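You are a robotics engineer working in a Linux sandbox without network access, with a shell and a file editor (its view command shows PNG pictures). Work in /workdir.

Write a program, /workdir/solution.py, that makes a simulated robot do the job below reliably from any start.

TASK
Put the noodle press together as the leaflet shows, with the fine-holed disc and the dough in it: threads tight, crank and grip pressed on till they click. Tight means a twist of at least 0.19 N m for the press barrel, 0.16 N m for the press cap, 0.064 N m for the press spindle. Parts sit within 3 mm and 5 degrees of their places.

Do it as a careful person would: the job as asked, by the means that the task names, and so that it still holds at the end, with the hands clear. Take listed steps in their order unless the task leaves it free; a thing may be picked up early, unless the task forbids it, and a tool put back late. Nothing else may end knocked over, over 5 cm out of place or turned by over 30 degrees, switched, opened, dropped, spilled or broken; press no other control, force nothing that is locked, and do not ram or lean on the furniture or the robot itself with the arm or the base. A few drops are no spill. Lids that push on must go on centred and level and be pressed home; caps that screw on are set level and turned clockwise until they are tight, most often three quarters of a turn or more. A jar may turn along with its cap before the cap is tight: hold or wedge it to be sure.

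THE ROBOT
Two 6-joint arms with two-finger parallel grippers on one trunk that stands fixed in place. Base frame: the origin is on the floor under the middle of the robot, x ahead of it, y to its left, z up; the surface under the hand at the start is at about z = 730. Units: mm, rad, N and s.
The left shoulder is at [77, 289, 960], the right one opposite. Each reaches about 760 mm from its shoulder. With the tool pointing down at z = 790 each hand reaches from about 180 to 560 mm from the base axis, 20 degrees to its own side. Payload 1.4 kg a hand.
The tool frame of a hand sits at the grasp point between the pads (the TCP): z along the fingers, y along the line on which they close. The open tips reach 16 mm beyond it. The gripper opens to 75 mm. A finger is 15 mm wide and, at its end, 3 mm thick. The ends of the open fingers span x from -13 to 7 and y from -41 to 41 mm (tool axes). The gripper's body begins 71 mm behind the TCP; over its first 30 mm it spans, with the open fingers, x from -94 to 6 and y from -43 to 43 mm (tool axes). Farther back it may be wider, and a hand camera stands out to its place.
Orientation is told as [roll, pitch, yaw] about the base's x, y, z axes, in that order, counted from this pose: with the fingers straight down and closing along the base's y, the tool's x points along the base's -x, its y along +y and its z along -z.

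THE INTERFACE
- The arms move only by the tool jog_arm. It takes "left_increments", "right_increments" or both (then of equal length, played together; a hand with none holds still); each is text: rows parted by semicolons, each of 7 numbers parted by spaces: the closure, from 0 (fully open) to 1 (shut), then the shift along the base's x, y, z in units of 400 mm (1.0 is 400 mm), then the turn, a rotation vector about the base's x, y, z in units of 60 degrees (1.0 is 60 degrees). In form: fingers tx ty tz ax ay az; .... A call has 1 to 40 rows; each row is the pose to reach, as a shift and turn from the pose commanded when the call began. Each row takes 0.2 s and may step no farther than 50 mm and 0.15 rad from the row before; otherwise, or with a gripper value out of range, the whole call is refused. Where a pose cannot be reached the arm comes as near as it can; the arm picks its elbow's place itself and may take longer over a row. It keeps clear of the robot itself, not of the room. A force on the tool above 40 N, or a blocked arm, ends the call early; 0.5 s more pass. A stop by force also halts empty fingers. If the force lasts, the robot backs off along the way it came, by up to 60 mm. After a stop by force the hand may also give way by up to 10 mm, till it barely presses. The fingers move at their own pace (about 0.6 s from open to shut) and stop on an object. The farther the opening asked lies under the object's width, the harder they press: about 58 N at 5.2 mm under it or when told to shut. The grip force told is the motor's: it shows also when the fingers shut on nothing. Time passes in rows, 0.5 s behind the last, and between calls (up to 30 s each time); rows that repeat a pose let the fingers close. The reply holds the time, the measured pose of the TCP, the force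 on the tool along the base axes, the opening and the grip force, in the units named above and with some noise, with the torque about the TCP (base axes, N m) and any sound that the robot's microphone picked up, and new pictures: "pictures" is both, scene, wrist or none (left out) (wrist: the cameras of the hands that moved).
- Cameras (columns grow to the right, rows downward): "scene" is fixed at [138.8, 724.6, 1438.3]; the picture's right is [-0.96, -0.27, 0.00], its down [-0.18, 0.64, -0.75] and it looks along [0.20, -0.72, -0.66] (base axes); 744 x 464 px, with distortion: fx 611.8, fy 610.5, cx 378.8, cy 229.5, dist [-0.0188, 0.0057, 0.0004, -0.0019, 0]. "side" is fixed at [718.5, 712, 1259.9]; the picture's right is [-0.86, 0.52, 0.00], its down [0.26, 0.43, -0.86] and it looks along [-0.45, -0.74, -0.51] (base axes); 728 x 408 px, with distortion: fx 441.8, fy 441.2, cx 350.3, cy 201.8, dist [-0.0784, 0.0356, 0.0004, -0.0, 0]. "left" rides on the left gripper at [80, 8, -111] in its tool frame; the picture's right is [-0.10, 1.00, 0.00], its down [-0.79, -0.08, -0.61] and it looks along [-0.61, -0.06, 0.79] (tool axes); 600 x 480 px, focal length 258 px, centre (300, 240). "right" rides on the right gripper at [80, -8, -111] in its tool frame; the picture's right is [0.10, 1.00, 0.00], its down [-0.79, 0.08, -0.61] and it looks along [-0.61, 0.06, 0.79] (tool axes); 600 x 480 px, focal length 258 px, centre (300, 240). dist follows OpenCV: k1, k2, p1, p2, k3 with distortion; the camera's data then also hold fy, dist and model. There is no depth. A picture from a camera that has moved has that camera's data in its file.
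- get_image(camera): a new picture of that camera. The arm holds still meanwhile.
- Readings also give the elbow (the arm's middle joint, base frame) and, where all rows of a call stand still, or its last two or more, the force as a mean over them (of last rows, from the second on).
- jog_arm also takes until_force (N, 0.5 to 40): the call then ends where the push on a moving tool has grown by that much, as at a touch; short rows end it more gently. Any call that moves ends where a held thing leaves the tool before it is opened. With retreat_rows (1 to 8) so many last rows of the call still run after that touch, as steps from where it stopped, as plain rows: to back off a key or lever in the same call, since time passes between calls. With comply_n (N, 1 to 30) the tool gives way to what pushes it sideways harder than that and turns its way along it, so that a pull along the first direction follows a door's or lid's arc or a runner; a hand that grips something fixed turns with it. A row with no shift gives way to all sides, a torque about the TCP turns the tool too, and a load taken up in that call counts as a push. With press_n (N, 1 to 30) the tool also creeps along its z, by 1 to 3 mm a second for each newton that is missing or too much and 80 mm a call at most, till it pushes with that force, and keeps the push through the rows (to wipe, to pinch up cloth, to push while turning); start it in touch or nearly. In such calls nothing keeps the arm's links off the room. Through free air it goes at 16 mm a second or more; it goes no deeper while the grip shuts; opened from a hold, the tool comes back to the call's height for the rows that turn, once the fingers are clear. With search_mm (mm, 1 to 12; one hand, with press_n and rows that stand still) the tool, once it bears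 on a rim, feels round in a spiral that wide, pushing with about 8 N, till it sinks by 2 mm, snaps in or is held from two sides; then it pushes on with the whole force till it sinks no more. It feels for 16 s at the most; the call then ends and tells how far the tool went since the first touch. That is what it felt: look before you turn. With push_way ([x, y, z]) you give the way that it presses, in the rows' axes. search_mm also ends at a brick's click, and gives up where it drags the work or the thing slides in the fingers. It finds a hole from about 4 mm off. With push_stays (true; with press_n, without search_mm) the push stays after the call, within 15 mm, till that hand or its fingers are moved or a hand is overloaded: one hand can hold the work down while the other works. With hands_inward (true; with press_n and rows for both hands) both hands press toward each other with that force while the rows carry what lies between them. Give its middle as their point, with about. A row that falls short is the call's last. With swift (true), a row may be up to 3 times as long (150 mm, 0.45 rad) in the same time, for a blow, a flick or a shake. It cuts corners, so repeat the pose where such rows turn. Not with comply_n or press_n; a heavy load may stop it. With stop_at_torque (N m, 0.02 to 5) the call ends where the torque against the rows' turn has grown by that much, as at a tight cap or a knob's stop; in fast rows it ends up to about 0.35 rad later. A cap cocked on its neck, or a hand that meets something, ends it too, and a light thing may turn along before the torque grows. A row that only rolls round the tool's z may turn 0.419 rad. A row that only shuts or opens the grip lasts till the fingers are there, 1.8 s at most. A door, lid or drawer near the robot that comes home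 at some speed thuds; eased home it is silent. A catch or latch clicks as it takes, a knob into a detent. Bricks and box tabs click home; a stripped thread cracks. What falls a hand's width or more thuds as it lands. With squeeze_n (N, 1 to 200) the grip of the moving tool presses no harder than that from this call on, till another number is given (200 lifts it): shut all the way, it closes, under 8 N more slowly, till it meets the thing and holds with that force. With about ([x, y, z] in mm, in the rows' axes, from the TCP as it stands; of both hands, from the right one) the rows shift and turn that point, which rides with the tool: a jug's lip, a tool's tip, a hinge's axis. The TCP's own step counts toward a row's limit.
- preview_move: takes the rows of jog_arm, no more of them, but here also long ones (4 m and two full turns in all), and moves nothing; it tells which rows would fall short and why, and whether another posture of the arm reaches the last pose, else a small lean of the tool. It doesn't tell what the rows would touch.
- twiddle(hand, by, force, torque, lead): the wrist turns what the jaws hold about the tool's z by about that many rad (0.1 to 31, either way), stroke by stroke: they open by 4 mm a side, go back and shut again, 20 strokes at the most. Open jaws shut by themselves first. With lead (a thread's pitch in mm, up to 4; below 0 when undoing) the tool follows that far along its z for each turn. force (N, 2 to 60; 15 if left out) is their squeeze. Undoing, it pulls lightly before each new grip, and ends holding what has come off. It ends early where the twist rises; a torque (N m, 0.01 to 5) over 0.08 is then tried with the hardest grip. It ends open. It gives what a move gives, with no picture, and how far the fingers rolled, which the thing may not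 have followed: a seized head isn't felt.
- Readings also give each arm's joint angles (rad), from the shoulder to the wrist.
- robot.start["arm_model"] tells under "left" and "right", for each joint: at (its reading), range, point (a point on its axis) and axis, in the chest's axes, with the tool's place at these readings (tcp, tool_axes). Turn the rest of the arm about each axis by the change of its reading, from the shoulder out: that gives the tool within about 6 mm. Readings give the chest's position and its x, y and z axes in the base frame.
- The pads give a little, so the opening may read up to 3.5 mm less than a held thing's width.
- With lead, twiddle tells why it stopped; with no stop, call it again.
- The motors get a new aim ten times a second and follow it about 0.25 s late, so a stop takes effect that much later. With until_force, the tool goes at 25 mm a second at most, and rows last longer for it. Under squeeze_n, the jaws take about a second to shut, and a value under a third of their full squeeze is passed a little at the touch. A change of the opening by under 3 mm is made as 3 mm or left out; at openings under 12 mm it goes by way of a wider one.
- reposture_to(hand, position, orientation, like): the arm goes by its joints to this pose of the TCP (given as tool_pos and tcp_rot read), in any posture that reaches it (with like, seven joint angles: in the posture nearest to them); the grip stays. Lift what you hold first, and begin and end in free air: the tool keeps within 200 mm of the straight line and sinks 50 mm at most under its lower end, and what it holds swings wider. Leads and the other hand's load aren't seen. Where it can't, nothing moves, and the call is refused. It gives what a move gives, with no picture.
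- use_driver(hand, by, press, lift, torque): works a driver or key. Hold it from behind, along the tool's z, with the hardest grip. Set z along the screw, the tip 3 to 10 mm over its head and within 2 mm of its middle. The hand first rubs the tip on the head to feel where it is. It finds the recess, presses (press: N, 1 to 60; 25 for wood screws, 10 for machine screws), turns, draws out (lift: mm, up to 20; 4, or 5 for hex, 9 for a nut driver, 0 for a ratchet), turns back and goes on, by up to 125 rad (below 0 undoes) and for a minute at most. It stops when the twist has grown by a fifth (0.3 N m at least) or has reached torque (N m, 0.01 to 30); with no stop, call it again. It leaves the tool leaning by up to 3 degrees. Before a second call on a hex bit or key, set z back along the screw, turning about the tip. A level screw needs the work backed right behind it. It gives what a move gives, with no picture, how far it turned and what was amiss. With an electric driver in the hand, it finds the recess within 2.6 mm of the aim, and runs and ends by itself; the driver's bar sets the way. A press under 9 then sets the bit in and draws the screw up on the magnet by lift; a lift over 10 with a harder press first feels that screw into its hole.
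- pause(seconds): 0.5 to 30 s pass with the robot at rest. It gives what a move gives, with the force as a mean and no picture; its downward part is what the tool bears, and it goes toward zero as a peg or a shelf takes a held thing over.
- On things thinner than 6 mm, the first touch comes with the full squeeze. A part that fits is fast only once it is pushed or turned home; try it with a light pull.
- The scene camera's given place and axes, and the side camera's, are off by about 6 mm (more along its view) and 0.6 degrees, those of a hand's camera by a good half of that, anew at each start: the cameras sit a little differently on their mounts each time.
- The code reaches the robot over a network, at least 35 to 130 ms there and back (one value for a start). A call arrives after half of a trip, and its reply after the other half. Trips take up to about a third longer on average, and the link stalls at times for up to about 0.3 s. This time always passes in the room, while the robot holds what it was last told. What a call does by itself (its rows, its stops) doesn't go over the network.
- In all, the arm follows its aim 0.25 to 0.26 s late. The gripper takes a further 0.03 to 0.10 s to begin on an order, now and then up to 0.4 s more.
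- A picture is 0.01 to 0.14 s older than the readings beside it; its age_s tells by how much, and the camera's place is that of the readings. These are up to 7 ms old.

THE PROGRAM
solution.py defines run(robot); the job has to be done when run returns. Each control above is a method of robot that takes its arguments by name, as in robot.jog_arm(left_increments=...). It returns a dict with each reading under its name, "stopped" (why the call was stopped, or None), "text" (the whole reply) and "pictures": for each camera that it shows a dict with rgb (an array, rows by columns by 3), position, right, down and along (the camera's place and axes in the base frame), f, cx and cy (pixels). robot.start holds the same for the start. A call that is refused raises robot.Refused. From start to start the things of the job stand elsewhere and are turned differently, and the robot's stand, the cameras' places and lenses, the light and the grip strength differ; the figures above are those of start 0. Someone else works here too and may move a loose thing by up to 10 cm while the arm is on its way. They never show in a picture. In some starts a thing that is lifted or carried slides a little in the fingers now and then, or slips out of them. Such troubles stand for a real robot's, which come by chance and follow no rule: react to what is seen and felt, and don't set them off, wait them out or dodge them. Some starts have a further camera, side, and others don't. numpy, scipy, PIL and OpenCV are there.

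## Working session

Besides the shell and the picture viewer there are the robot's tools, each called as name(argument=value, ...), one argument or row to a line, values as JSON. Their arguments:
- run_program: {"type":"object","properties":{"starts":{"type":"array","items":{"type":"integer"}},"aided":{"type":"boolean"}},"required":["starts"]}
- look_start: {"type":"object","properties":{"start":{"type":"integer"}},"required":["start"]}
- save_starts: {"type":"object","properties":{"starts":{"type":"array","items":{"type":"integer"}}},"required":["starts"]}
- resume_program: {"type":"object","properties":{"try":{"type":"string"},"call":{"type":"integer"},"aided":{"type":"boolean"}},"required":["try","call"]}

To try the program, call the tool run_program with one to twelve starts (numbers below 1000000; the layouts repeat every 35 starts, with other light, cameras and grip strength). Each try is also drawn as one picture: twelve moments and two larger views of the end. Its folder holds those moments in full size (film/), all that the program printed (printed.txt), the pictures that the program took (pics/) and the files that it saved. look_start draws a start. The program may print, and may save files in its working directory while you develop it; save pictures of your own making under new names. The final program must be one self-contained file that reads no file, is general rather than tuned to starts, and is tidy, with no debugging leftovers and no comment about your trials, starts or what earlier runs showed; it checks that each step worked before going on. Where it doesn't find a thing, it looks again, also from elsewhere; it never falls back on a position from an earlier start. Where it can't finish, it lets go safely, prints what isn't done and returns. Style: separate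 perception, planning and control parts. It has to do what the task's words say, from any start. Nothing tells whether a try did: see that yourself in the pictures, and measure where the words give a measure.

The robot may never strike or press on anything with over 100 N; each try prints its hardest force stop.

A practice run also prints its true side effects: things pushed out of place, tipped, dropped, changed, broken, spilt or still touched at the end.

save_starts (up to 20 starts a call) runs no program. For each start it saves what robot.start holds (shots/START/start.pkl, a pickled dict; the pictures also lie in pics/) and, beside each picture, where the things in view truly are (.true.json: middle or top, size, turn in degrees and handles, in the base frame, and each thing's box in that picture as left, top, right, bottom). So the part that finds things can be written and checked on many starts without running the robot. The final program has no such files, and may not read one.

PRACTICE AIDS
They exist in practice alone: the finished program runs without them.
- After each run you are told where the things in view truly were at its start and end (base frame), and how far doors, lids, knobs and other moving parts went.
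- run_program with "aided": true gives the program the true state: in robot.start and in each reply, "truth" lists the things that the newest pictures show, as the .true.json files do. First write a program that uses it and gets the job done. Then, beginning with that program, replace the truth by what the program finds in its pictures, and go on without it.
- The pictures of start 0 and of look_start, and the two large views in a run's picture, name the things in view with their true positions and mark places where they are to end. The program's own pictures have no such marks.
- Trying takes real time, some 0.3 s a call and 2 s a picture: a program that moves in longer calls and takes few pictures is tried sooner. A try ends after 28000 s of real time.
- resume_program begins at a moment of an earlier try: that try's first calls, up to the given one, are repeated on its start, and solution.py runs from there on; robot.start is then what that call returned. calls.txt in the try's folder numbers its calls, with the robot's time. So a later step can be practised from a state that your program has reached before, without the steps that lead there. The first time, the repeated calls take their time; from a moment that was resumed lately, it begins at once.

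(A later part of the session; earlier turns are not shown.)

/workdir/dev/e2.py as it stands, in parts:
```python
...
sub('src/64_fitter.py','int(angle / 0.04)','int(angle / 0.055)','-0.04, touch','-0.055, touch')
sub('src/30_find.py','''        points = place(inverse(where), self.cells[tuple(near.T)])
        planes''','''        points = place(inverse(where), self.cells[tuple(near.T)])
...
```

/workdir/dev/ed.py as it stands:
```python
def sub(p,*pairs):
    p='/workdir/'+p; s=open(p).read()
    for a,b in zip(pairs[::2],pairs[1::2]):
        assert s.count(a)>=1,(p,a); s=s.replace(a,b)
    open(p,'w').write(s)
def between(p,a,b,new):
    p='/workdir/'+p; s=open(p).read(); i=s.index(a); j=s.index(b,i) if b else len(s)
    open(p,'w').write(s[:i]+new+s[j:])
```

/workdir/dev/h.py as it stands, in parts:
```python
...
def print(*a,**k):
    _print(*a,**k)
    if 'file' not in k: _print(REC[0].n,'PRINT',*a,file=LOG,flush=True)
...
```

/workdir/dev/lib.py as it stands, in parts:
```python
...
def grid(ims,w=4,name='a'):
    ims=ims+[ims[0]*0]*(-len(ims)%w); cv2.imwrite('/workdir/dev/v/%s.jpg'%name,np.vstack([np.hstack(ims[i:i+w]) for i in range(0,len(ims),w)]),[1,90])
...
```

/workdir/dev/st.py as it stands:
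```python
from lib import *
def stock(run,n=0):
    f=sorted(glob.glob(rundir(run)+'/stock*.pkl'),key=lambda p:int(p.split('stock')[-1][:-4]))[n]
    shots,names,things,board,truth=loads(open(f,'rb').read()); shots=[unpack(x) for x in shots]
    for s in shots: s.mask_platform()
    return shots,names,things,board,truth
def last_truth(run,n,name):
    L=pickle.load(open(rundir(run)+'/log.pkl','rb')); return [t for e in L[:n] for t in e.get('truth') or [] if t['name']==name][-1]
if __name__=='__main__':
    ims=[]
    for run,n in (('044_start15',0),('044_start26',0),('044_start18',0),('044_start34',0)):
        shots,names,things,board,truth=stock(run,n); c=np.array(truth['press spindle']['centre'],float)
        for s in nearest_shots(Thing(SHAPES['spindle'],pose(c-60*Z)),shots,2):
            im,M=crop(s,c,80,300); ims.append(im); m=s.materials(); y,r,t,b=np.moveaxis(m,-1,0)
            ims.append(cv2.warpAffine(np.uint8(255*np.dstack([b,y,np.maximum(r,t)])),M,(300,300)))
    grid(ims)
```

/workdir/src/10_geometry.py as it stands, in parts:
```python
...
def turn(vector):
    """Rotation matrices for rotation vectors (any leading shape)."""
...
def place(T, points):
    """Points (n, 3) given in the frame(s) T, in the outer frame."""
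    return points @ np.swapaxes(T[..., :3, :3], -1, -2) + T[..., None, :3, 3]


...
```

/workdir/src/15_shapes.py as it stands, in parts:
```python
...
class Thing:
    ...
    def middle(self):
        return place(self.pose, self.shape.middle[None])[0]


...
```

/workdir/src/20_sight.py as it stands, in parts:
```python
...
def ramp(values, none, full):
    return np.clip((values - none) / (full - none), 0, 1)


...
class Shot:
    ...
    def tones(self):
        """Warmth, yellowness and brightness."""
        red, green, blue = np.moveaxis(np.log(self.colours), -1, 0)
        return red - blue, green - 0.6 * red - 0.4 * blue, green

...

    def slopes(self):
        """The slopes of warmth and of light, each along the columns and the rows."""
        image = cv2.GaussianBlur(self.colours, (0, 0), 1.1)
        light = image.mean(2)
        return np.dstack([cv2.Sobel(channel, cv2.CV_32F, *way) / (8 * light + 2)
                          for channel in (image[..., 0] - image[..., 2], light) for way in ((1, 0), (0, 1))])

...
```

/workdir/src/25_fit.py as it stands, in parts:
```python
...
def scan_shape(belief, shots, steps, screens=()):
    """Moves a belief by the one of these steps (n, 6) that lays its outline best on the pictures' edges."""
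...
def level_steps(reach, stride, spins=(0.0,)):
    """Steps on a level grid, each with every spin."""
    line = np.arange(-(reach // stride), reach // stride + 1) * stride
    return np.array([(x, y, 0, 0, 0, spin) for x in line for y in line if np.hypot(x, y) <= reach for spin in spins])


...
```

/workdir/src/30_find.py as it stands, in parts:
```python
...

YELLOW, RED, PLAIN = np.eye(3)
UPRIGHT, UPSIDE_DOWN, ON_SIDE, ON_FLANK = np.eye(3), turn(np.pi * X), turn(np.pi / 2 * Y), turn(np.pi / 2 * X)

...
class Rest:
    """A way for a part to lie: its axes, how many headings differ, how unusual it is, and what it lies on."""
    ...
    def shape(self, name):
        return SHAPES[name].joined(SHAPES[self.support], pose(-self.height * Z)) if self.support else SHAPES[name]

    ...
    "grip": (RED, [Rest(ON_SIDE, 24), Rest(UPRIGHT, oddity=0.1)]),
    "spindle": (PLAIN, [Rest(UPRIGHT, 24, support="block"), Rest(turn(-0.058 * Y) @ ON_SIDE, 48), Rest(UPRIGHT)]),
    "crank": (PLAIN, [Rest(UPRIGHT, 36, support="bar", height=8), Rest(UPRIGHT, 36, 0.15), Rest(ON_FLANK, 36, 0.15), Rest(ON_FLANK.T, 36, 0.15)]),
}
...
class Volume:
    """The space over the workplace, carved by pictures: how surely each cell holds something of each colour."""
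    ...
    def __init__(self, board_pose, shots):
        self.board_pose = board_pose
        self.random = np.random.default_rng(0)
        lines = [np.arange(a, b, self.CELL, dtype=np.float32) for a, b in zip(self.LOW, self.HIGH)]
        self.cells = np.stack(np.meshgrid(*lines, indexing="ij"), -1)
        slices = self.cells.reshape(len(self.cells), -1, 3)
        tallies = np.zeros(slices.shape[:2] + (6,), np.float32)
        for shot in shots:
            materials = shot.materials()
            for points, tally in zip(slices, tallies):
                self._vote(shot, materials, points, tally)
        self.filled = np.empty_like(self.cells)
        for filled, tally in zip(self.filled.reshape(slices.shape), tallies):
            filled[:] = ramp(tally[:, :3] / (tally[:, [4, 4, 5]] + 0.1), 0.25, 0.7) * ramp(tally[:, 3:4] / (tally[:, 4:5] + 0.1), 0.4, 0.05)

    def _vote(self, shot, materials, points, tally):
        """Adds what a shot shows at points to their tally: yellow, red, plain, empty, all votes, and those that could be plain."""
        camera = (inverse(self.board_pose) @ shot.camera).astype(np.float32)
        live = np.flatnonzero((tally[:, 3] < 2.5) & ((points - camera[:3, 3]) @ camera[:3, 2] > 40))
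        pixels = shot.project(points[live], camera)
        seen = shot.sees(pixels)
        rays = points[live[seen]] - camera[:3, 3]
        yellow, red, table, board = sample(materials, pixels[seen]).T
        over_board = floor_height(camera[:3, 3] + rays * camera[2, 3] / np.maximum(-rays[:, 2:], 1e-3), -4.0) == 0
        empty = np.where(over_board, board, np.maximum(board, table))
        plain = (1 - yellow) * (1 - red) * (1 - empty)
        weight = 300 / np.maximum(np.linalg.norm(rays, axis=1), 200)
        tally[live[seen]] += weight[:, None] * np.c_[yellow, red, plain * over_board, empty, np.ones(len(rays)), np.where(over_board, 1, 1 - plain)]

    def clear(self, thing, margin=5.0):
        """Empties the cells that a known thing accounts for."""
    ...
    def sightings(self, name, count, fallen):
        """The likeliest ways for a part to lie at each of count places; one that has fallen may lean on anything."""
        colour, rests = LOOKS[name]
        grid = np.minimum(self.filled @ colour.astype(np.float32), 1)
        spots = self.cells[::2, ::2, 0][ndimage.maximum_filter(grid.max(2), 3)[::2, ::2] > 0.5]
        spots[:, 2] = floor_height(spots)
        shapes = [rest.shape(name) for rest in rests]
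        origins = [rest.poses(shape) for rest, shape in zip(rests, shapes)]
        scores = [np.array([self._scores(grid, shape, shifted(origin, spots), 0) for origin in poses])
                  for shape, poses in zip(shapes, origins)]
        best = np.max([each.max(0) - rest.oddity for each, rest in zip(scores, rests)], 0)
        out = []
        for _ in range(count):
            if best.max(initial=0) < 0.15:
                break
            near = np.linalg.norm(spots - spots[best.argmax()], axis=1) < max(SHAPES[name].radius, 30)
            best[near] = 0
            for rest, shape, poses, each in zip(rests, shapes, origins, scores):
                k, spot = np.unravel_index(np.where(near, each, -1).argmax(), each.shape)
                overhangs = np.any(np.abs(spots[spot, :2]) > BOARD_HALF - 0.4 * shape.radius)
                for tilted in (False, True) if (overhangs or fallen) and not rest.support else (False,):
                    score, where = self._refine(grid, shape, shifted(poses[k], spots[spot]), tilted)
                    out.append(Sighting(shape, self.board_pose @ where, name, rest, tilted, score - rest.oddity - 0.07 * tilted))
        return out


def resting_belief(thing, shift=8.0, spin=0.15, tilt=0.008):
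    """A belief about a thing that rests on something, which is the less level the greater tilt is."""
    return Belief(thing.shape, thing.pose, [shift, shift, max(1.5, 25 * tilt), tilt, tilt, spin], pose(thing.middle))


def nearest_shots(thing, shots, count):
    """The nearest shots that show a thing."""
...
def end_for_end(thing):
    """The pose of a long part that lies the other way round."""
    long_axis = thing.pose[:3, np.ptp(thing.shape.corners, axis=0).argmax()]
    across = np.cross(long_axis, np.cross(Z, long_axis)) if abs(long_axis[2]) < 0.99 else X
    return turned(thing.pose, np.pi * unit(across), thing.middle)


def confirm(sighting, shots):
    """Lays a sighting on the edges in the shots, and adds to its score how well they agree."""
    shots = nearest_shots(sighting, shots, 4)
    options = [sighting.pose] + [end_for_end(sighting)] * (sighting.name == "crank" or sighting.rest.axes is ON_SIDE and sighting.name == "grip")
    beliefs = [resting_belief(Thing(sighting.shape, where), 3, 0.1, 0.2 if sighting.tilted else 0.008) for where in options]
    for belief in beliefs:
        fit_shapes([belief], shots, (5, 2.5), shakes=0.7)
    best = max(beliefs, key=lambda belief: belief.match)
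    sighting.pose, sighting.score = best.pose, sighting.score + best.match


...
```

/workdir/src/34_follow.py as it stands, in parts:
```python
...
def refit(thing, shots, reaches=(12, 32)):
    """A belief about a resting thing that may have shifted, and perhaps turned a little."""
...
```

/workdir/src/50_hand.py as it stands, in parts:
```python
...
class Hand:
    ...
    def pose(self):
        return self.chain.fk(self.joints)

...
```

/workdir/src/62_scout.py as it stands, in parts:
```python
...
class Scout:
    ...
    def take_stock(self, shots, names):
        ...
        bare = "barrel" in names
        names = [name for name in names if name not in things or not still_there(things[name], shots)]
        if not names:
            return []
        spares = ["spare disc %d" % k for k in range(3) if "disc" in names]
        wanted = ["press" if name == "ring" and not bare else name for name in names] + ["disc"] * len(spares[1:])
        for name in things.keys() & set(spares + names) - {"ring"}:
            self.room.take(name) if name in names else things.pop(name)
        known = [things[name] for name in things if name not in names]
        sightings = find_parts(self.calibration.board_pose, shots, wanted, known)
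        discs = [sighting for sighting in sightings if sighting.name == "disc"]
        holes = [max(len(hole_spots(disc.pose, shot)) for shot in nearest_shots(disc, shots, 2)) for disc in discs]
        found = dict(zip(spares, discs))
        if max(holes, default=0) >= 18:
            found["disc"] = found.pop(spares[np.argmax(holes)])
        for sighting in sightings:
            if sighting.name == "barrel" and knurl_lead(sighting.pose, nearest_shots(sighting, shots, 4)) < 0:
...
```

View /workdir/dev/v/a.jpg

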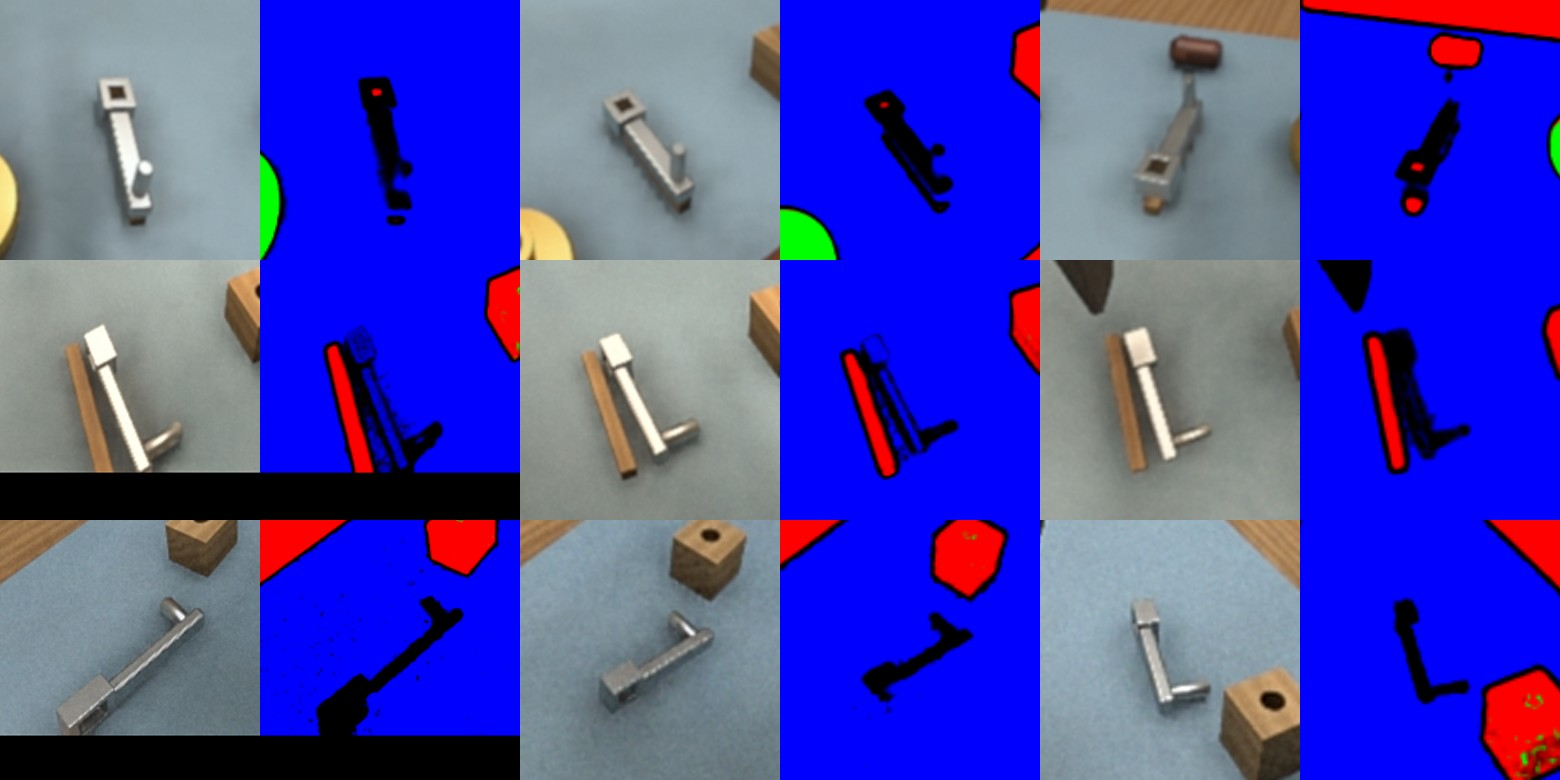

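```bash
cd /workdir/dev; sed -n 96,127p ../src/20_sight.py; cat ../src/25_fit.py | sed -n 1,152p
```

```text
        self.frame[4:int(self.project(PALM.corners(), mount)[:, 1].mean()) - 3, 4:-4] = 1
        self.frame &= self._uncovered([PALM.corners()], mount)
        self.free = self.frame & self._uncovered(finger_pieces(self.opening), mount)

    def mask_other_hand(self, tool, opening):
        """Takes out the pixels that the other hand covers, but for a finger behind what it holds."""
        camera = inverse(tool) @ self.camera
        pieces = [piece for piece in finger_pieces(opening) if np.sign(piece[:, 1].sum()) * unit(camera[:3, 3])[1] > -0.5]
        self.own_masks = self.own_masks or (self.frame, self.free)
        self.frame, self.free = self._uncovered(pieces + [PALM.corners()], camera) & self.own_masks

    def mask_platform(self):
        if self.camera[0, 3] < PLATFORM.high[0]:
            pixels = np.dstack(np.indices(self.free.shape)[::-1])
            uncovered = self.on_plane(pixels, PLATFORM.high[2])[..., 0] > PLATFORM.high[0]
            self.frame &= uncovered
            self.free &= uncovered

    @cached_property
    def colours(self):
        """The picture's colours, measured by the board's."""
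        image = cv2.GaussianBlur(self.rgb.astype(np.float32), (0, 0), 0.7) + 6
        warmth = np.log(image[..., 0] / image[..., 2])
        lit = (self.free > 0) & (image[..., 1] > 0.6 * np.median(image[self.free > 0][:, 1]))
        coolest = np.percentile(warmth[lit], 8)
        return image / np.median(image[lit & (warmth < coolest + 0.08)], 0)

    def tones(self):
        """Warmth, yellowness and brightness."""
        red, green, blue = np.moveaxis(np.log(self.colours), -1, 0)
        return red - blue, green - 0.6 * red - 0.4 * blue, green

# =============================================================================
# Perception: fitting shapes to the edges in pictures
# =============================================================================

@dataclass
class Belief:
    """Where a shape is thought to be; spread is the doubt in shift and turn along the axes of pivot."""

    shape: Shape
    pose: np.ndarray
    spread: np.ndarray
    pivot: np.ndarray = None
    match: float = 0.0
    seen: float = 0.0
    doubt: np.ndarray = None
    step: np.ndarray = field(default_factory=lambda: np.zeros(6))

    def __post_init__(self):
        self.spread = np.array(self.spread, float)
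        self.pivot = self.pose if self.pivot is None else self.pivot
        self.offset = inverse(self.pivot) @ self.pose

    def advance(self, step):
        self.step = self.step + step
        self.pose = nudged(self.pivot, self.step) @ self.offset


def edge_contrast(hue, shade, outline, steel):
    """How much the slopes of warmth and light look like an edge; at the outline of brass or wood the colour should cool outward."""
    return np.where(outline, np.hypot(np.where((hue < 0) | steel, hue, 0.3 * hue), 0.5 * shade), np.hypot(0.5 * hue, shade))


class EdgeTrace:
    """A shape's edges in one shot, and the picture's edges that lie near them."""

    CHOICES = 4

    def __init__(self, belief, shot, camera, screens):
        eye = place(inverse(belief.pose), camera[None, :3, 3])[0]
        pitch = np.clip(3.0 * np.linalg.norm(eye - belief.shape.middle) / shot.focal, 1.0, 4.0)
        points, normals, outline, steel = belief.shape.edges(eye, pitch)
        points, normals = place(belief.pose, points), normals @ belief.pose[:3, :3].T
        pixels = shot.project(points, camera)
        across = unit(shot.project(points + 0.1 * normals, camera) - pixels)
        fore = shot.before_fingers(points)
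        keep = (fore | shot.sees(pixels)) & ((points - camera[:3, 3]) @ camera[:3, 2] > 20)
        for shape, where in screens:
            local = place(inverse(where), np.vstack([camera[:3, 3], points[keep]]))
            ways = local[1:] - local[0]
            keep[keep] = ~shape.blocks(np.tile(local[0], (len(ways), 1)), unit(ways), np.linalg.norm(ways, axis=1) - 1)
        self.share = keep.mean() if len(keep) else 0.0
        self.points, self.pixels, self.across, self.outline, self.steel = (a[keep] for a in (points, pixels, across, outline, steel))
        self.on_finger = ~shot.sees(self.pixels)

    def find_edges(self, shot, reach):
        steps = np.arange(-reach - 1, reach + 1.1, 0.5)
        line = self.pixels[:, None] + steps[:, None] * self.across[:, None]
        along = self.across[:, None, ::-1] * [-1, 1]
        colours = np.mean([sample(shot.colours, line + k * along) for k in (-1.3, 0, 1.3)], 0)
        light = colours.mean(-1)
        scale = ndimage.uniform_filter1d(light, 7, axis=1) + 0.25
        contrast = edge_contrast(np.gradient(colours[..., 0] - colours[..., 2], 0.5, axis=1) / scale,
                                 np.gradient(light, 0.5, axis=1) / scale, self.outline[:, None], self.steel[:, None])
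        peaks = np.zeros_like(contrast)
        inner = contrast[:, 1:-1]
        peaks[:, 1:-1] = inner * (inner >= contrast[:, :-2]) * (inner > contrast[:, 2:])
        peaks *= np.where(self.on_finger[:, None], np.gradient(light, axis=1) < 0, shot.sees(line))
        best = np.argsort(-peaks, 1)[:, :self.CHOICES]
        strength = np.take_along_axis(peaks, best, 1) ** 2
        self.strength = strength / (strength + np.where(self.outline, 0.08, 0.05)[:, None] ** 2)
        self.offsets = steps[0] + 0.5 * np.stack([peak_offset(contrast, index) for index in best.T], 1)

    def slopes(self, shot, camera, pivot):
        """How far each point moves across its edge (pixels) for a shift and turn of the shape about pivot."""
        local = (self.points - camera[:3, 3]) @ camera[:3, :3]
        pull = np.c_[self.across, -np.sum(self.across * local[:, :2], 1) / local[:, 2]] * (shot.focal / local[:, 2:])
        pull = pull @ camera[:3, :3].T
        return np.c_[pull @ pivot[:3, :3], np.cross(self.points - pivot[:3, 3], pull) @ pivot[:3, :3]]

    def agreement(self, moved, blur):
        """For each point: how surely an edge lies near it, and how far off (pixels)."""
        apart = self.offsets - moved[:, None]
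        likely = self.strength * np.exp(-0.5 * (apart / blur) ** 2)
        total = likely.sum(1)
        return total / (total + 0.15), np.sum(likely * apart, 1) / (total + 1e-9)


def scan_shape(belief, shots, steps, screens=()):
    """Moves a belief by the one of these steps (n, 6) that lays its outline best on the pictures' edges."""
    motions = nudged(belief.pivot, steps) @ inverse(belief.pivot)
    scores = -np.sum((steps / (belief.spread + 1e-7)) ** 2, 1) / 8
    for shot in shots:
        trace = EdgeTrace(belief, shot, shot.camera, screens)
        use = np.flatnonzero((trace.outline | trace.steel) & ~trace.on_finger)
        use = use[::len(use) // 150 + 1]
        outline, steel = trace.outline[use], trace.steel[use]
        pixels = shot.project(place(motions, trace.points[use]))
        slopes = sample(shot.slopes(), pixels).reshape(pixels.shape[:2] + (2, 2))
        contrast = edge_contrast(*np.einsum("npkd,pd->knp", slopes, trace.across[use]), outline, steel) ** 2
        inner, outer = sample(shot.materials(), np.array([pixels + side * 3 * trace.across[use] for side in (-1, 1)]))
        bordering = outline * np.sum((inner - outer) * np.where(steel[:, None], -0.5, [0.5, 0.5, 0, -0.5]), -1)
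        scores += np.where(shot.sees(pixels), contrast / (contrast + 0.06 ** 2) + bordering, 0.6).sum(1)
    belief.advance(steps[scores.argmax()])


def level_steps(reach, stride, spins=(0.0,)):
    """Steps on a level grid, each with every spin."""
    line = np.arange(-(reach // stride), reach // stride + 1) * stride
    return np.array([(x, y, 0, 0, 0, spin) for x in line for y in line if np.hypot(x, y) <= reach for spin in spins])


def fit_shapes(beliefs, shots, reaches=(7, 3, 2), screens=(), shakes=None):
    """Moves the beliefs till their edges lie on those in the shots.

    shakes gives each shot's doubt (mm) about its camera's place; screens are (shape, pose) that hide
    things. Each belief gets its match (share of its edges found), seen (share of them in view) and doubt.
    """
    shakes = np.zeros(len(shots)) if shakes is None else np.broadcast_to(shakes, len(shots))
    spread = np.concatenate([b.spread for b in beliefs] + [np.repeat([1.0, 0.004], 3) * s for s in shakes]) + 1e-7
    state = np.zeros(len(spread))
    first_shot = 6 * len(beliefs)
    for reach in reaches:
        traces = []
        for k, shot in enumerate(shots):
            camera = nudged(shot.camera, state[first_shot + 6 * k:][:6])
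            for i, belief in enumerate(beliefs):
                others = list(screens) + [(b.shape, b.pose) for b in beliefs if b is not belief]
                trace = EdgeTrace(belief, shot, camera, others)
                if len(trace.points):
                    trace.find_edges(shot, reach)
                    slopes = np.c_[trace.slopes(shot, camera, nudged(belief.pivot, belief.step)), -trace.slopes(shot, camera, camera)]
                    traces.append((belief, trace, slopes, np.r_[6 * i:6 * i + 6, first_shot + 6 * k + np.arange(6)]))
        step = np.zeros(len(spread))
        for blur in np.geomspace(reach / 2, max(0.5, reach / 7), 8):
            normal, pull = np.diag(spread ** -2.0), -(state + step) / spread ** 2
            for _, trace, slopes, index in traces:
                sure, apart = trace.agreement(slopes @ step[index], blur)
                weights = sure * np.where(trace.outline, 1.0, 0.5) / (1.5 ** 2 + blur ** 2)
                normal[np.ix_(index, index)] += slopes.T @ (slopes * weights[:, None])
                pull[index] += slopes.T @ (weights * apart)
            step += np.linalg.solve(normal * spread * spread[:, None], pull * spread) * spread
        state += step
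        for i, belief in enumerate(beliefs):
            belief.advance(step[6 * i:6 * i + 6])
    covariance = np.linalg.inv(normal * spread * spread[:, None]) * spread * spread[:, None]
    for i, belief in enumerate(beliefs):
        mine = [(trace, trace.agreement(slopes @ step[index], 0.7)[0]) for b, trace, slopes, index in traces if b is belief]
        weights = np.concatenate([np.where(trace.outline, 1.0, 0.3) for trace, _ in mine] + [[1e-6]])
        belief.match = float(weights @ np.concatenate([sure for _, sure in mine] + [[0]]) / weights.sum() / 0.87)
        belief.seen = max([trace.share for trace, _ in mine], default=0.0)
        belief.doubt = np.sqrt(np.diag(covariance)[6 * i:6 * i + 6])
    return [nudged(shot.camera, state[first_shot + 6 * k:][:6]) for k, shot in enumerate(shots)]
```

```bash
cd /workdir/dev; cp -r ../src ../src_045; cat > e.py <<'E'
from ed import *
sub('src/20_sight.py','''    def slopes(self):
        """The slopes of warmth''','''    def starkness(self):
        """How much each pixel is lighter or darker than its surroundings."""
        brightness = np.clip(128 + 80 * self.tones()[2], 0, 255).astype(np.uint8)
        return ramp(np.abs(brightness - cv2.medianBlur(brightness, 41).astype(np.float32)) / 80, 0.12, 0.25).astype(np.float32)

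    def slopes(self):
        """The slopes of warmth''')
sub('src/30_find.py','YELLOW, RED, PLAIN = np.eye(3)','YELLOW, RED, STEEL, WOOD = np.eye(4, dtype=np.float32)',
'"spindle": (PLAIN,','"spindle": (STEEL,','"crank": (PLAIN,','"crank": (STEEL,',
'''        tallies = np.zeros(slices.shape[:2] + (6,), np.float32)
        for shot in shots:
            materials = shot.materials()
''','''        tallies = np.zeros(slices.shape[:2] + (7,), np.float32)
        for shot in shots:
            materials = shot.materials()
            materials[..., 3] *= 1 - shot.starkness()
''',
'''        self.filled = np.empty_like(self.cells)
        for filled, tally in zip(self.filled.reshape(slices.shape), tallies):
            filled[:] = ramp(tally[:, :3] / (tally[:, [4, 4, 5]] + 0.1), 0.25, 0.7) * ramp(tally[:, 3:4] / (tally[:, 4:5] + 0.1), 0.4, 0.05)
''','''        self.filled = np.empty(self.cells.shape[:3] + (4,), np.float32)
        for filled, tally in zip(self.filled.reshape(len(slices), -1, 4), tallies):
            filled[:] = ramp(tally[:, :4] / (tally[:, [5, 5, 6, 6]] + 0.1), 0.25, 0.7) * ramp(tally[:, 4:5] / (tally[:, 5:6] + 0.1), 0.4, 0.05)
''',
'''their tally: yellow, red, plain, empty, all votes, and those that could be plain."""''','''their tally: the four colours, empty, all votes, and those that could be steel or wood."""''',
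'''(tally[:, 3] < 2.5)''','''(tally[:, 4] < 2.5)''',
'''        tally[live[seen]] += weight[:, None] * np.c_[yellow, red, plain * over_board, empty, np.ones(len(rays)), np.where(over_board, 1, 1 - plain)]
''','''        votes = np.c_[yellow, red, plain * (1 - table) * over_board, table * over_board, empty, np.ones(len(rays)), np.where(over_board, 1, 1 - plain)]
        tally[live[seen]] += weight[:, None] * votes
''',
'''        grid = np.minimum(self.filled @ colour.astype(np.float32), 1)
        spots = self.cells[::2, ::2, 0][ndimage.maximum_filter(grid.max(2), 3)[::2, ::2] > 0.5]
''','''        own = np.minimum(self.filled @ colour, 1)
        grids = [np.minimum(own + self.filled @ WOOD, 1) if rest.support and colour is STEEL else own for rest in rests]
        spots = self.cells[::2, ::2, 0][ndimage.maximum_filter(own.max(2), 3)[::2, ::2] > 0.5]
''',
'''                  for shape, poses in zip(shapes, origins)]''','''                  for grid, shape, poses in zip(grids, shapes, origins)]''',
'''            for rest, shape, poses, each in zip(rests, shapes, origins, scores):''','''            for rest, grid, shape, poses, each in zip(rests, grids, shapes, origins, scores):''')
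sub('src/62_scout.py','''        known = [things[name] for name in things if name not in names]''','''        known = [things[name] for name in things if name not in names and not name.endswith("support")]''')
E
python3 e.py; cat > c2.py <<'E'
from st import *
CASES=[('045_start702',k) for k in (0,2,4,6)]+[('045_start709',k) for k in (0,1,2,4)]+[('045_start723',k) for k in (0,1,3)]
if len(sys.argv)>1: CASES=CASES[int(sys.argv[1])::2]
for run,n in CASES:
    shots,names,things,board,truth=stock(run,n); t=truth['press crank']; b=truth['blue parts board']['centre']
    c=place(board,(np.array(t['centre'])-[b[0],b[1],742.])[None])[0]
    known=[v for k,v in things.items() if k!='crank' and not k.endswith('support')]
    t0=time.time(); V=Volume(board,shots)
    for k in known: V.clear(k)
    old=things.get('crank'); m=refit(old,nearest_shots(old,shots,4),(9,)).match if old else -1
    out='%s %d %s y%s t%s old %.2f  %.0fs\n'%(run,n,c.round(),t['yaw'],t['tilt'],m,time.time()-t0)
    S=V.sightings('crank',3,True)
    for s in S: s.v=s.score; confirm(s,shots)
    for s in sorted(S,key=lambda s:-s.score)[:4]: out+='     %s x %s z %s vol %.2f match %.2f = %.2f %s %s\n'%(s.middle.round(),s.pose[:3,0].round(1),s.pose[:3,2].round(1),s.v,s.score-s.v,s.score,s.tilted,s.rest.support)
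    print(out,end='',flush=True)
E
export OMP_NUM_THREADS=1; python3 c2.py 0 > /tmp/a0 2>&1 & python3 c2.py 1 > /tmp/a1 2>&1; wait; cat /tmp/a0 /tmp/a1
```

```text
045_start702 0 [ 457. -411.  764.] y-90.0 t0 old 0.60  6s
     [ 456. -409.  761.] x [-0. -1.  0.] z [-0.  0.  1.] vol 0.73 match 0.60 = 1.33 False bar
     [ 456. -409.  761.] x [-0. -1.  0.] z [-0.  0.  1.] vol 0.73 match 0.60 = 1.33 False bar
     [ 456. -410.  761.] x [-0. -1.  0.] z [-0.  0.  1.] vol 0.68 match 0.60 = 1.28 False bar
     [ 457. -411.  759.] x [-0. -1. -0.] z [-0.1 -0.   1. ] vol 0.50 match 0.58 = 1.09 True None
045_start702 4 [ 457. -411.  764.] y-90.0 t0 old -1.00  6s
     [ 456. -409.  761.] x [-0. -1.  0.] z [-0.  0.  1.] vol 0.74 match 0.57 = 1.31 False bar
     [ 456. -409.  761.] x [-0. -1.  0.] z [-0.  0.  1.] vol 0.74 match 0.57 = 1.31 False bar
     [ 456. -409.  761.] x [-0. -1.  0.] z [-0.  0.  1.] vol 0.74 match 0.57 = 1.31 False bar
     [ 458. -410.  757.] x [ 0. -1. -0.] z [-0. -0.  1.] vol 0.58 match 0.49 = 1.07 False None
045_start709 0 [ 413. -413.  750.] y-85.0 t90 old 0.44  7s
     [ 414. -411.  750.] x [ 0.1 -1.  -0.1] z [1.  0.1 0.1] vol 0.48 match 0.66 = 1.15 True None
     [ 414. -411.  751.] x [ 0.1 -1.  -0.1] z [1.  0.1 0.1] vol 0.48 match 0.67 = 1.14 True None
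     [ 414. -411.  750.] x [ 0.1 -1.  -0.1] z [1.  0.1 0.1] vol 0.49 match 0.65 = 1.14 True None
     [ 413. -412.  751.] x [ 0.1 -1.  -0. ] z [1.  0.1 0. ] vol 0.52 match 0.59 = 1.11 False None
045_start709 2 [ 413. -413.  750.] y-85.0 t90 old 0.53  7s
     [ 397. -411.  758.] x [ 0.1  1.  -0. ] z [0. 0. 1.] vol 0.63 match 0.43 = 1.06 False bar
     [ 398. -408.  759.] x [-0.1  1.  -0. ] z [0. 0. 1.] vol 0.63 match 0.38 = 1.01 False bar
     [ 407. -412.  750.] x [-0. -1. -0.] z [ 1. -0. -0.] vol 0.54 match 0.48 = 1.01 False None
     [ 407. -411.  748.] x [-0. -1. -0.] z [ 1.  -0.  -0.1] vol 0.50 match 0.48 = 0.98 True None
045_start723 0 [ 419. -358.  750.] y-105.0 t90 old 0.47  6s
     [ 420. -359.  751.] x [-0.3 -1.  -0. ] z [ 1.  -0.3 -0. ] vol 0.51 match 0.66 = 1.17 False None
     [ 420. -359.  751.] x [-0.3 -1.  -0. ] z [ 1.  -0.3 -0. ] vol 0.51 match 0.66 = 1.17 False None
     [ 420. -359.  749.] x [-0.3 -1.  -0.1] z [ 1.  -0.3 -0. ] vol 0.47 match 0.67 = 1.15 True None
     [ 419. -358.  749.] x [-0.3 -1.  -0.1] z [ 1.  -0.3 -0.1] vol 0.47 match 0.66 = 1.13 True None
045_start723 3 [ 488. -295.  750.] y-103.0 t90 old 0.51  6s
     [ 481. -295.  761.] x [-0.3 -1.   0. ] z [0. 0. 1.] vol 0.59 match 0.44 = 1.03 False bar
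     [ 470. -289.  751.] x [-0.3 -1.   0. ] z [-1.   0.3 -0. ] vol 0.48 match 0.50 = 0.97 False None
     [ 391. -370.  760.] x [ 0. -1. -0.] z [ 0. -0.  1.] vol 0.56 match 0.39 = 0.95 False bar
     [ 482. -294.  756.] x [ 0.2  1.  -0. ] z [0. 0. 1.] vol 0.46 match 0.44 = 0.90 False None
045_start702 2 [ 457. -411.  764.] y-90.0 t0 old -1.00  6s
     [ 456. -409.  760.] x [-0. -1.  0.] z [0. 0. 1.] vol 0.72 match 0.59 = 1.31 False bar
     [ 456. -409.  760.] x [-0. -1.  0.] z [0. 0. 1.] vol 0.72 match 0.59 = 1.31 False bar
     [ 457. -410.  757.] x [ 0.  -1.  -0.1] z [-0.2 -0.1  1. ] vol 0.50 match 0.59 = 1.08 True None
     [ 458. -410.  757.] x [-0. -1. -0.] z [-0. -0.  1.] vol 0.56 match 0.50 = 1.06 False None
045_start702 6 [ 457. -412.  764.] y-90.0 t0 old 0.41  6s
     [ 456. -409.  760.] x [ 0. -1.  0.] z [-0.  0.  1.] vol 0.73 match 0.63 = 1.36 False bar
     [ 456. -409.  760.] x [ 0. -1.  0.] z [-0.  0.  1.] vol 0.73 match 0.63 = 1.36 False bar
     [ 458. -410.  756.] x [ 0. -1. -0.] z [-0. -0.  1.] vol 0.56 match 0.54 = 1.10 False None
     [ 457. -410.  756.] x [ 0. -1. -0.] z [-0. -0.  1.] vol 0.56 match 0.54 = 1.10 False None
045_start709 1 [ 413. -413.  750.] y-85.0 t90 old 0.59  6s
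     [ 407. -412.  751.] x [ 0.  -1.  -0.1] z [1.  0.  0.1] vol 0.52 match 0.59 = 1.11 True None
     [ 413. -411.  750.] x [ 0.1 -1.  -0. ] z [1.  0.1 0. ] vol 0.49 match 0.61 = 1.10 False None
     [ 413. -411.  750.] x [ 0.1 -1.  -0. ] z [1.  0.1 0. ] vol 0.49 match 0.60 = 1.09 False None
     [ 407. -413.  751.] x [ 0.  -1.  -0.1] z [ 1.  -0.   0.1] vol 0.52 match 0.55 = 1.07 True None
045_start709 4 [ 413. -413.  750.] y-85.0 t90 old 0.61  6s
     [ 399. -412.  760.] x [-0.1 -1.  -0. ] z [-0. -0.  1.] vol 0.61 match 0.46 = 1.07 False bar
     [ 407. -412.  749.] x [ 0.  -1.  -0.1] z [1.  0.  0.1] vol 0.49 match 0.55 = 1.04 True None
     [ 406. -414.  751.] x [ 0. -1. -0.] z [1. 0. 0.] vol 0.51 match 0.52 = 1.03 False None
     [ 398. -411.  756.] x [ 0.  1. -0.] z [0. 0. 1.] vol 0.51 match 0.45 = 0.96 False None
045_start723 1 [ 488. -295.  750.] y-103.0 t90 old 0.03  7s
     [ 391. -366.  759.] x [0. 1. 0.] z [-0. -0.  1.] vol 0.61 match 0.36 = 0.97 False bar
     [ 480. -293.  760.] x [-0.2 -1.   0. ] z [-0.  0.  1.] vol 0.60 match 0.31 = 0.91 False bar
     [ 470. -290.  751.] x [-0.3 -0.9 -0. ] z [-0.9  0.3 -0. ] vol 0.46 match 0.45 = 0.90 False None
     [ 470. -290.  747.] x [-0.3 -0.9 -0.1] z [-0.9  0.3 -0.2] vol 0.41 match 0.47 = 0.88 True None
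```

```bash
cd /workdir/dev; cat > e.py <<'E'
from ed import *
sub('src/30_find.py','''[Rest(UPRIGHT, 36, support="bar", height=8), Rest(UPRIGHT, 36, 0.15), Rest(ON_FLANK, 36, 0.15), Rest(ON_FLANK.T, 36, 0.15)]),''',
'''[Rest(UPRIGHT, 36, support="bar", height=8), Rest(UPRIGHT, 36, 0.08)]
              + [Rest(turn(0.074 * Y) @ turn(sign * np.pi / 2 * X), 36, 0.08) for sign in (1, -1)]),''',
'''UPRIGHT, UPSIDE_DOWN, ON_SIDE, ON_FLANK = np.eye(3), turn(np.pi * X), turn(np.pi / 2 * Y), turn(np.pi / 2 * X)''',
'''UPRIGHT, UPSIDE_DOWN, ON_SIDE = np.eye(3), turn(np.pi * X), turn(np.pi / 2 * Y)''',
'''    beliefs = [resting_belief(Thing(sighting.shape, where), 3, 0.1, 0.2 if sighting.tilted else 0.008) for where in options]
    for belief in beliefs:
''','''    slender = sighting.name == "crank" and not sighting.support
    beliefs = [resting_belief(Thing(sighting.shape, where), 8 if slender else 3, 0.1, 0.2 if sighting.tilted else 0.008) for where in options]
    for belief in beliefs:
        if slender:
            scan_shape(belief, shots[:2], level_steps(14, 2, np.linspace(-0.18, 0.18, 7)))
''',
'''    across = np.cross(long_axis, np.cross(Z, long_axis)) if abs(long_axis[2]) < 0.99 else X
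''','''    across = np.cross(long_axis, np.cross(Z, long_axis)) if abs(long_axis[2]) < 0.99 else X
''')
E
python3 e.py; sed -i 's/for s in sorted(S,key=lambda s:-s.score)\[:4\]/out+="%.0f s\\n"%(time.time()-t0); S=sorted(S,key=lambda s:-s.score); S=[S[0]]+[s for s in S if np.abs(s.pose[:3,:3]-S[0].pose[:3,:3]).max()>0.3 or np.linalg.norm(s.middle-S[0].middle)>4][:2]\n    for s in S/' c2.py; export OMP_NUM_THREADS=1; python3 c2.py 0 > /tmp/a0 2>&1 & python3 c2.py 1 > /tmp/a1 2>&1; wait; cat /tmp/a0 /tmp/a1
```

```text
045_start702 0 [ 457. -411.  764.] y-90.0 t0 old 0.60  6s
21 s
     [ 456. -409.  761.] x [-0. -1.  0.] z [-0.  0.  1.] vol 0.73 match 0.60 = 1.33 False bar
     [ 459. -406.  756.] x [ 0. -1. -0.] z [-0. -0.  1.] vol 0.64 match 0.56 = 1.20 False None
     [ 459. -406.  756.] x [ 0. -1. -0.] z [-0. -0.  1.] vol 0.64 match 0.56 = 1.20 False None
045_start702 4 [ 457. -411.  764.] y-90.0 t0 old -1.00  6s
21 s
     [ 456. -409.  761.] x [-0. -1.  0.] z [-0.  0.  1.] vol 0.74 match 0.57 = 1.31 False bar
     [ 459. -406.  757.] x [ 0. -1. -0.] z [-0. -0.  1.] vol 0.65 match 0.55 = 1.20 False None
     [ 459. -406.  757.] x [ 0. -1. -0.] z [-0. -0.  1.] vol 0.65 match 0.55 = 1.19 False None
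045_start709 0 [ 413. -413.  750.] y-85.0 t90 old 0.44  6s
21 s
     [ 413. -411.  750.] x [ 0.1 -1.  -0.1] z [1.  0.1 0. ] vol 0.61 match 0.63 = 1.24 False None
     [ 391. -412.  750.] x [ 0.1 -1.  -0.1] z [-1.  -0.1 -0. ] vol 0.53 match 0.51 = 1.04 False None
     [ 391. -412.  750.] x [ 0.1 -1.  -0.1] z [-1.  -0.1 -0. ] vol 0.53 match 0.51 = 1.04 False None
045_start709 2 [ 413. -413.  750.] y-85.0 t90 old 0.53  6s
21 s
     [ 413. -411.  750.] x [ 0.1 -1.  -0.1] z [ 1.   0.1 -0. ] vol 0.61 match 0.61 = 1.22 False None
     [ 399. -413.  749.] x [-0.  -1.   0.1] z [ 1. -0.  0.] vol 0.54 match 0.59 = 1.13 False None
     [ 397. -411.  758.] x [ 0.1  1.  -0. ] z [0. 0. 1.] vol 0.63 match 0.43 = 1.06 False bar
045_start723 0 [ 419. -358.  750.] y-105.0 t90 old 0.47  6s
20 s
     [ 420. -357.  751.] x [-0.3 -1.  -0.1] z [ 1.  -0.3 -0. ] vol 0.60 match 0.65 = 1.25 False None
     [ 404. -360.  760.] x [ 0.4  0.9 -0. ] z [-0.  0.  1.] vol 0.64 match 0.44 = 1.08 False bar
     [ 404. -360.  760.] x [ 0.4  0.9 -0. ] z [-0.  0.  1.] vol 0.64 match 0.43 = 1.08 False bar
045_start723 3 [ 488. -295.  750.] y-103.0 t90 old 0.51  6s
19 s
     [ 488. -292.  749.] x [-0.2 -1.   0.1] z [ 1.  -0.2  0. ] vol 0.49 match 0.61 = 1.10 False None
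     [ 469. -289.  749.] x [-0.3 -0.9 -0.1] z [-1.   0.3  0. ] vol 0.55 match 0.51 = 1.05 False None
     [ 481. -295.  761.] x [-0.3 -1.   0. ] z [0. 0. 1.] vol 0.59 match 0.44 = 1.03 False bar
045_start702 2 [ 457. -411.  764.] y-90.0 t0 old -1.00  6s
20 s
     [ 456. -409.  760.] x [-0. -1.  0.] z [0. 0. 1.] vol 0.72 match 0.59 = 1.31 False bar
     [ 468. -411.  750.] x [ 0.  -1.  -0.1] z [1. 0. 0.] vol 0.54 match 0.42 = 0.96 False None
     [ 447. -410.  750.] x [ 0.   1.  -0.1] z [-1.  0. -0.] vol 0.56 match 0.39 = 0.94 False None
045_start702 6 [ 457. -412.  764.] y-90.0 t0 old 0.41  6s
20 s
     [ 456. -409.  760.] x [ 0. -1.  0.] z [-0.  0.  1.] vol 0.73 match 0.63 = 1.36 False bar
     [ 463. -411.  755.] x [-0.1  1.   0.1] z [1.  0.1 0.2] vol 0.52 match 0.43 = 0.95 True None
     [ 448. -408.  749.] x [-0.  1. -0.] z [-1.  -0.  -0.2] vol 0.50 match 0.44 = 0.95 True None
045_start709 1 [ 413. -413.  750.] y-85.0 t90 old 0.59  6s
21 s
     [ 413. -411.  750.] x [ 0.1 -1.  -0.1] z [1.  0.1 0.1] vol 0.59 match 0.64 = 1.23 True None
     [ 391. -413.  750.] x [ 0.1 -1.  -0.1] z [-1.  -0.1 -0. ] vol 0.56 match 0.52 = 1.08 False None
     [ 391. -413.  750.] x [ 0.1 -1.  -0.1] z [-1.  -0.1 -0. ] vol 0.56 match 0.52 = 1.08 False None
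045_start709 4 [ 413. -413.  750.] y-85.0 t90 old 0.61  6s
20 s
     [ 413. -412.  750.] x [ 0.1 -1.  -0.1] z [1.  0.1 0. ] vol 0.60 match 0.64 = 1.24 False None
     [ 399. -412.  760.] x [-0.1 -1.  -0. ] z [-0. -0.  1.] vol 0.61 match 0.46 = 1.07 False bar
     [ 392. -412.  750.] x [ 0.  -1.  -0.1] z [-1. -0.  0.] vol 0.56 match 0.45 = 1.01 False None
045_start723 1 [ 488. -295.  750.] y-103.0 t90 old 0.03  6s
19 s
     [ 488. -295.  748.] x [-0.2 -1.  -0.1] z [ 1.  -0.2 -0. ] vol 0.64 match 0.65 = 1.29 False None
     [ 491. -295.  749.] x [-0.2 -1.  -0.1] z [ 0.9 -0.3  0.4] vol 0.58 match 0.59 = 1.17 True None
     [ 470. -290.  750.] x [-0.3 -0.9 -0.1] z [-0.9  0.3 -0. ] vol 0.53 match 0.44 = 0.97 False None
```

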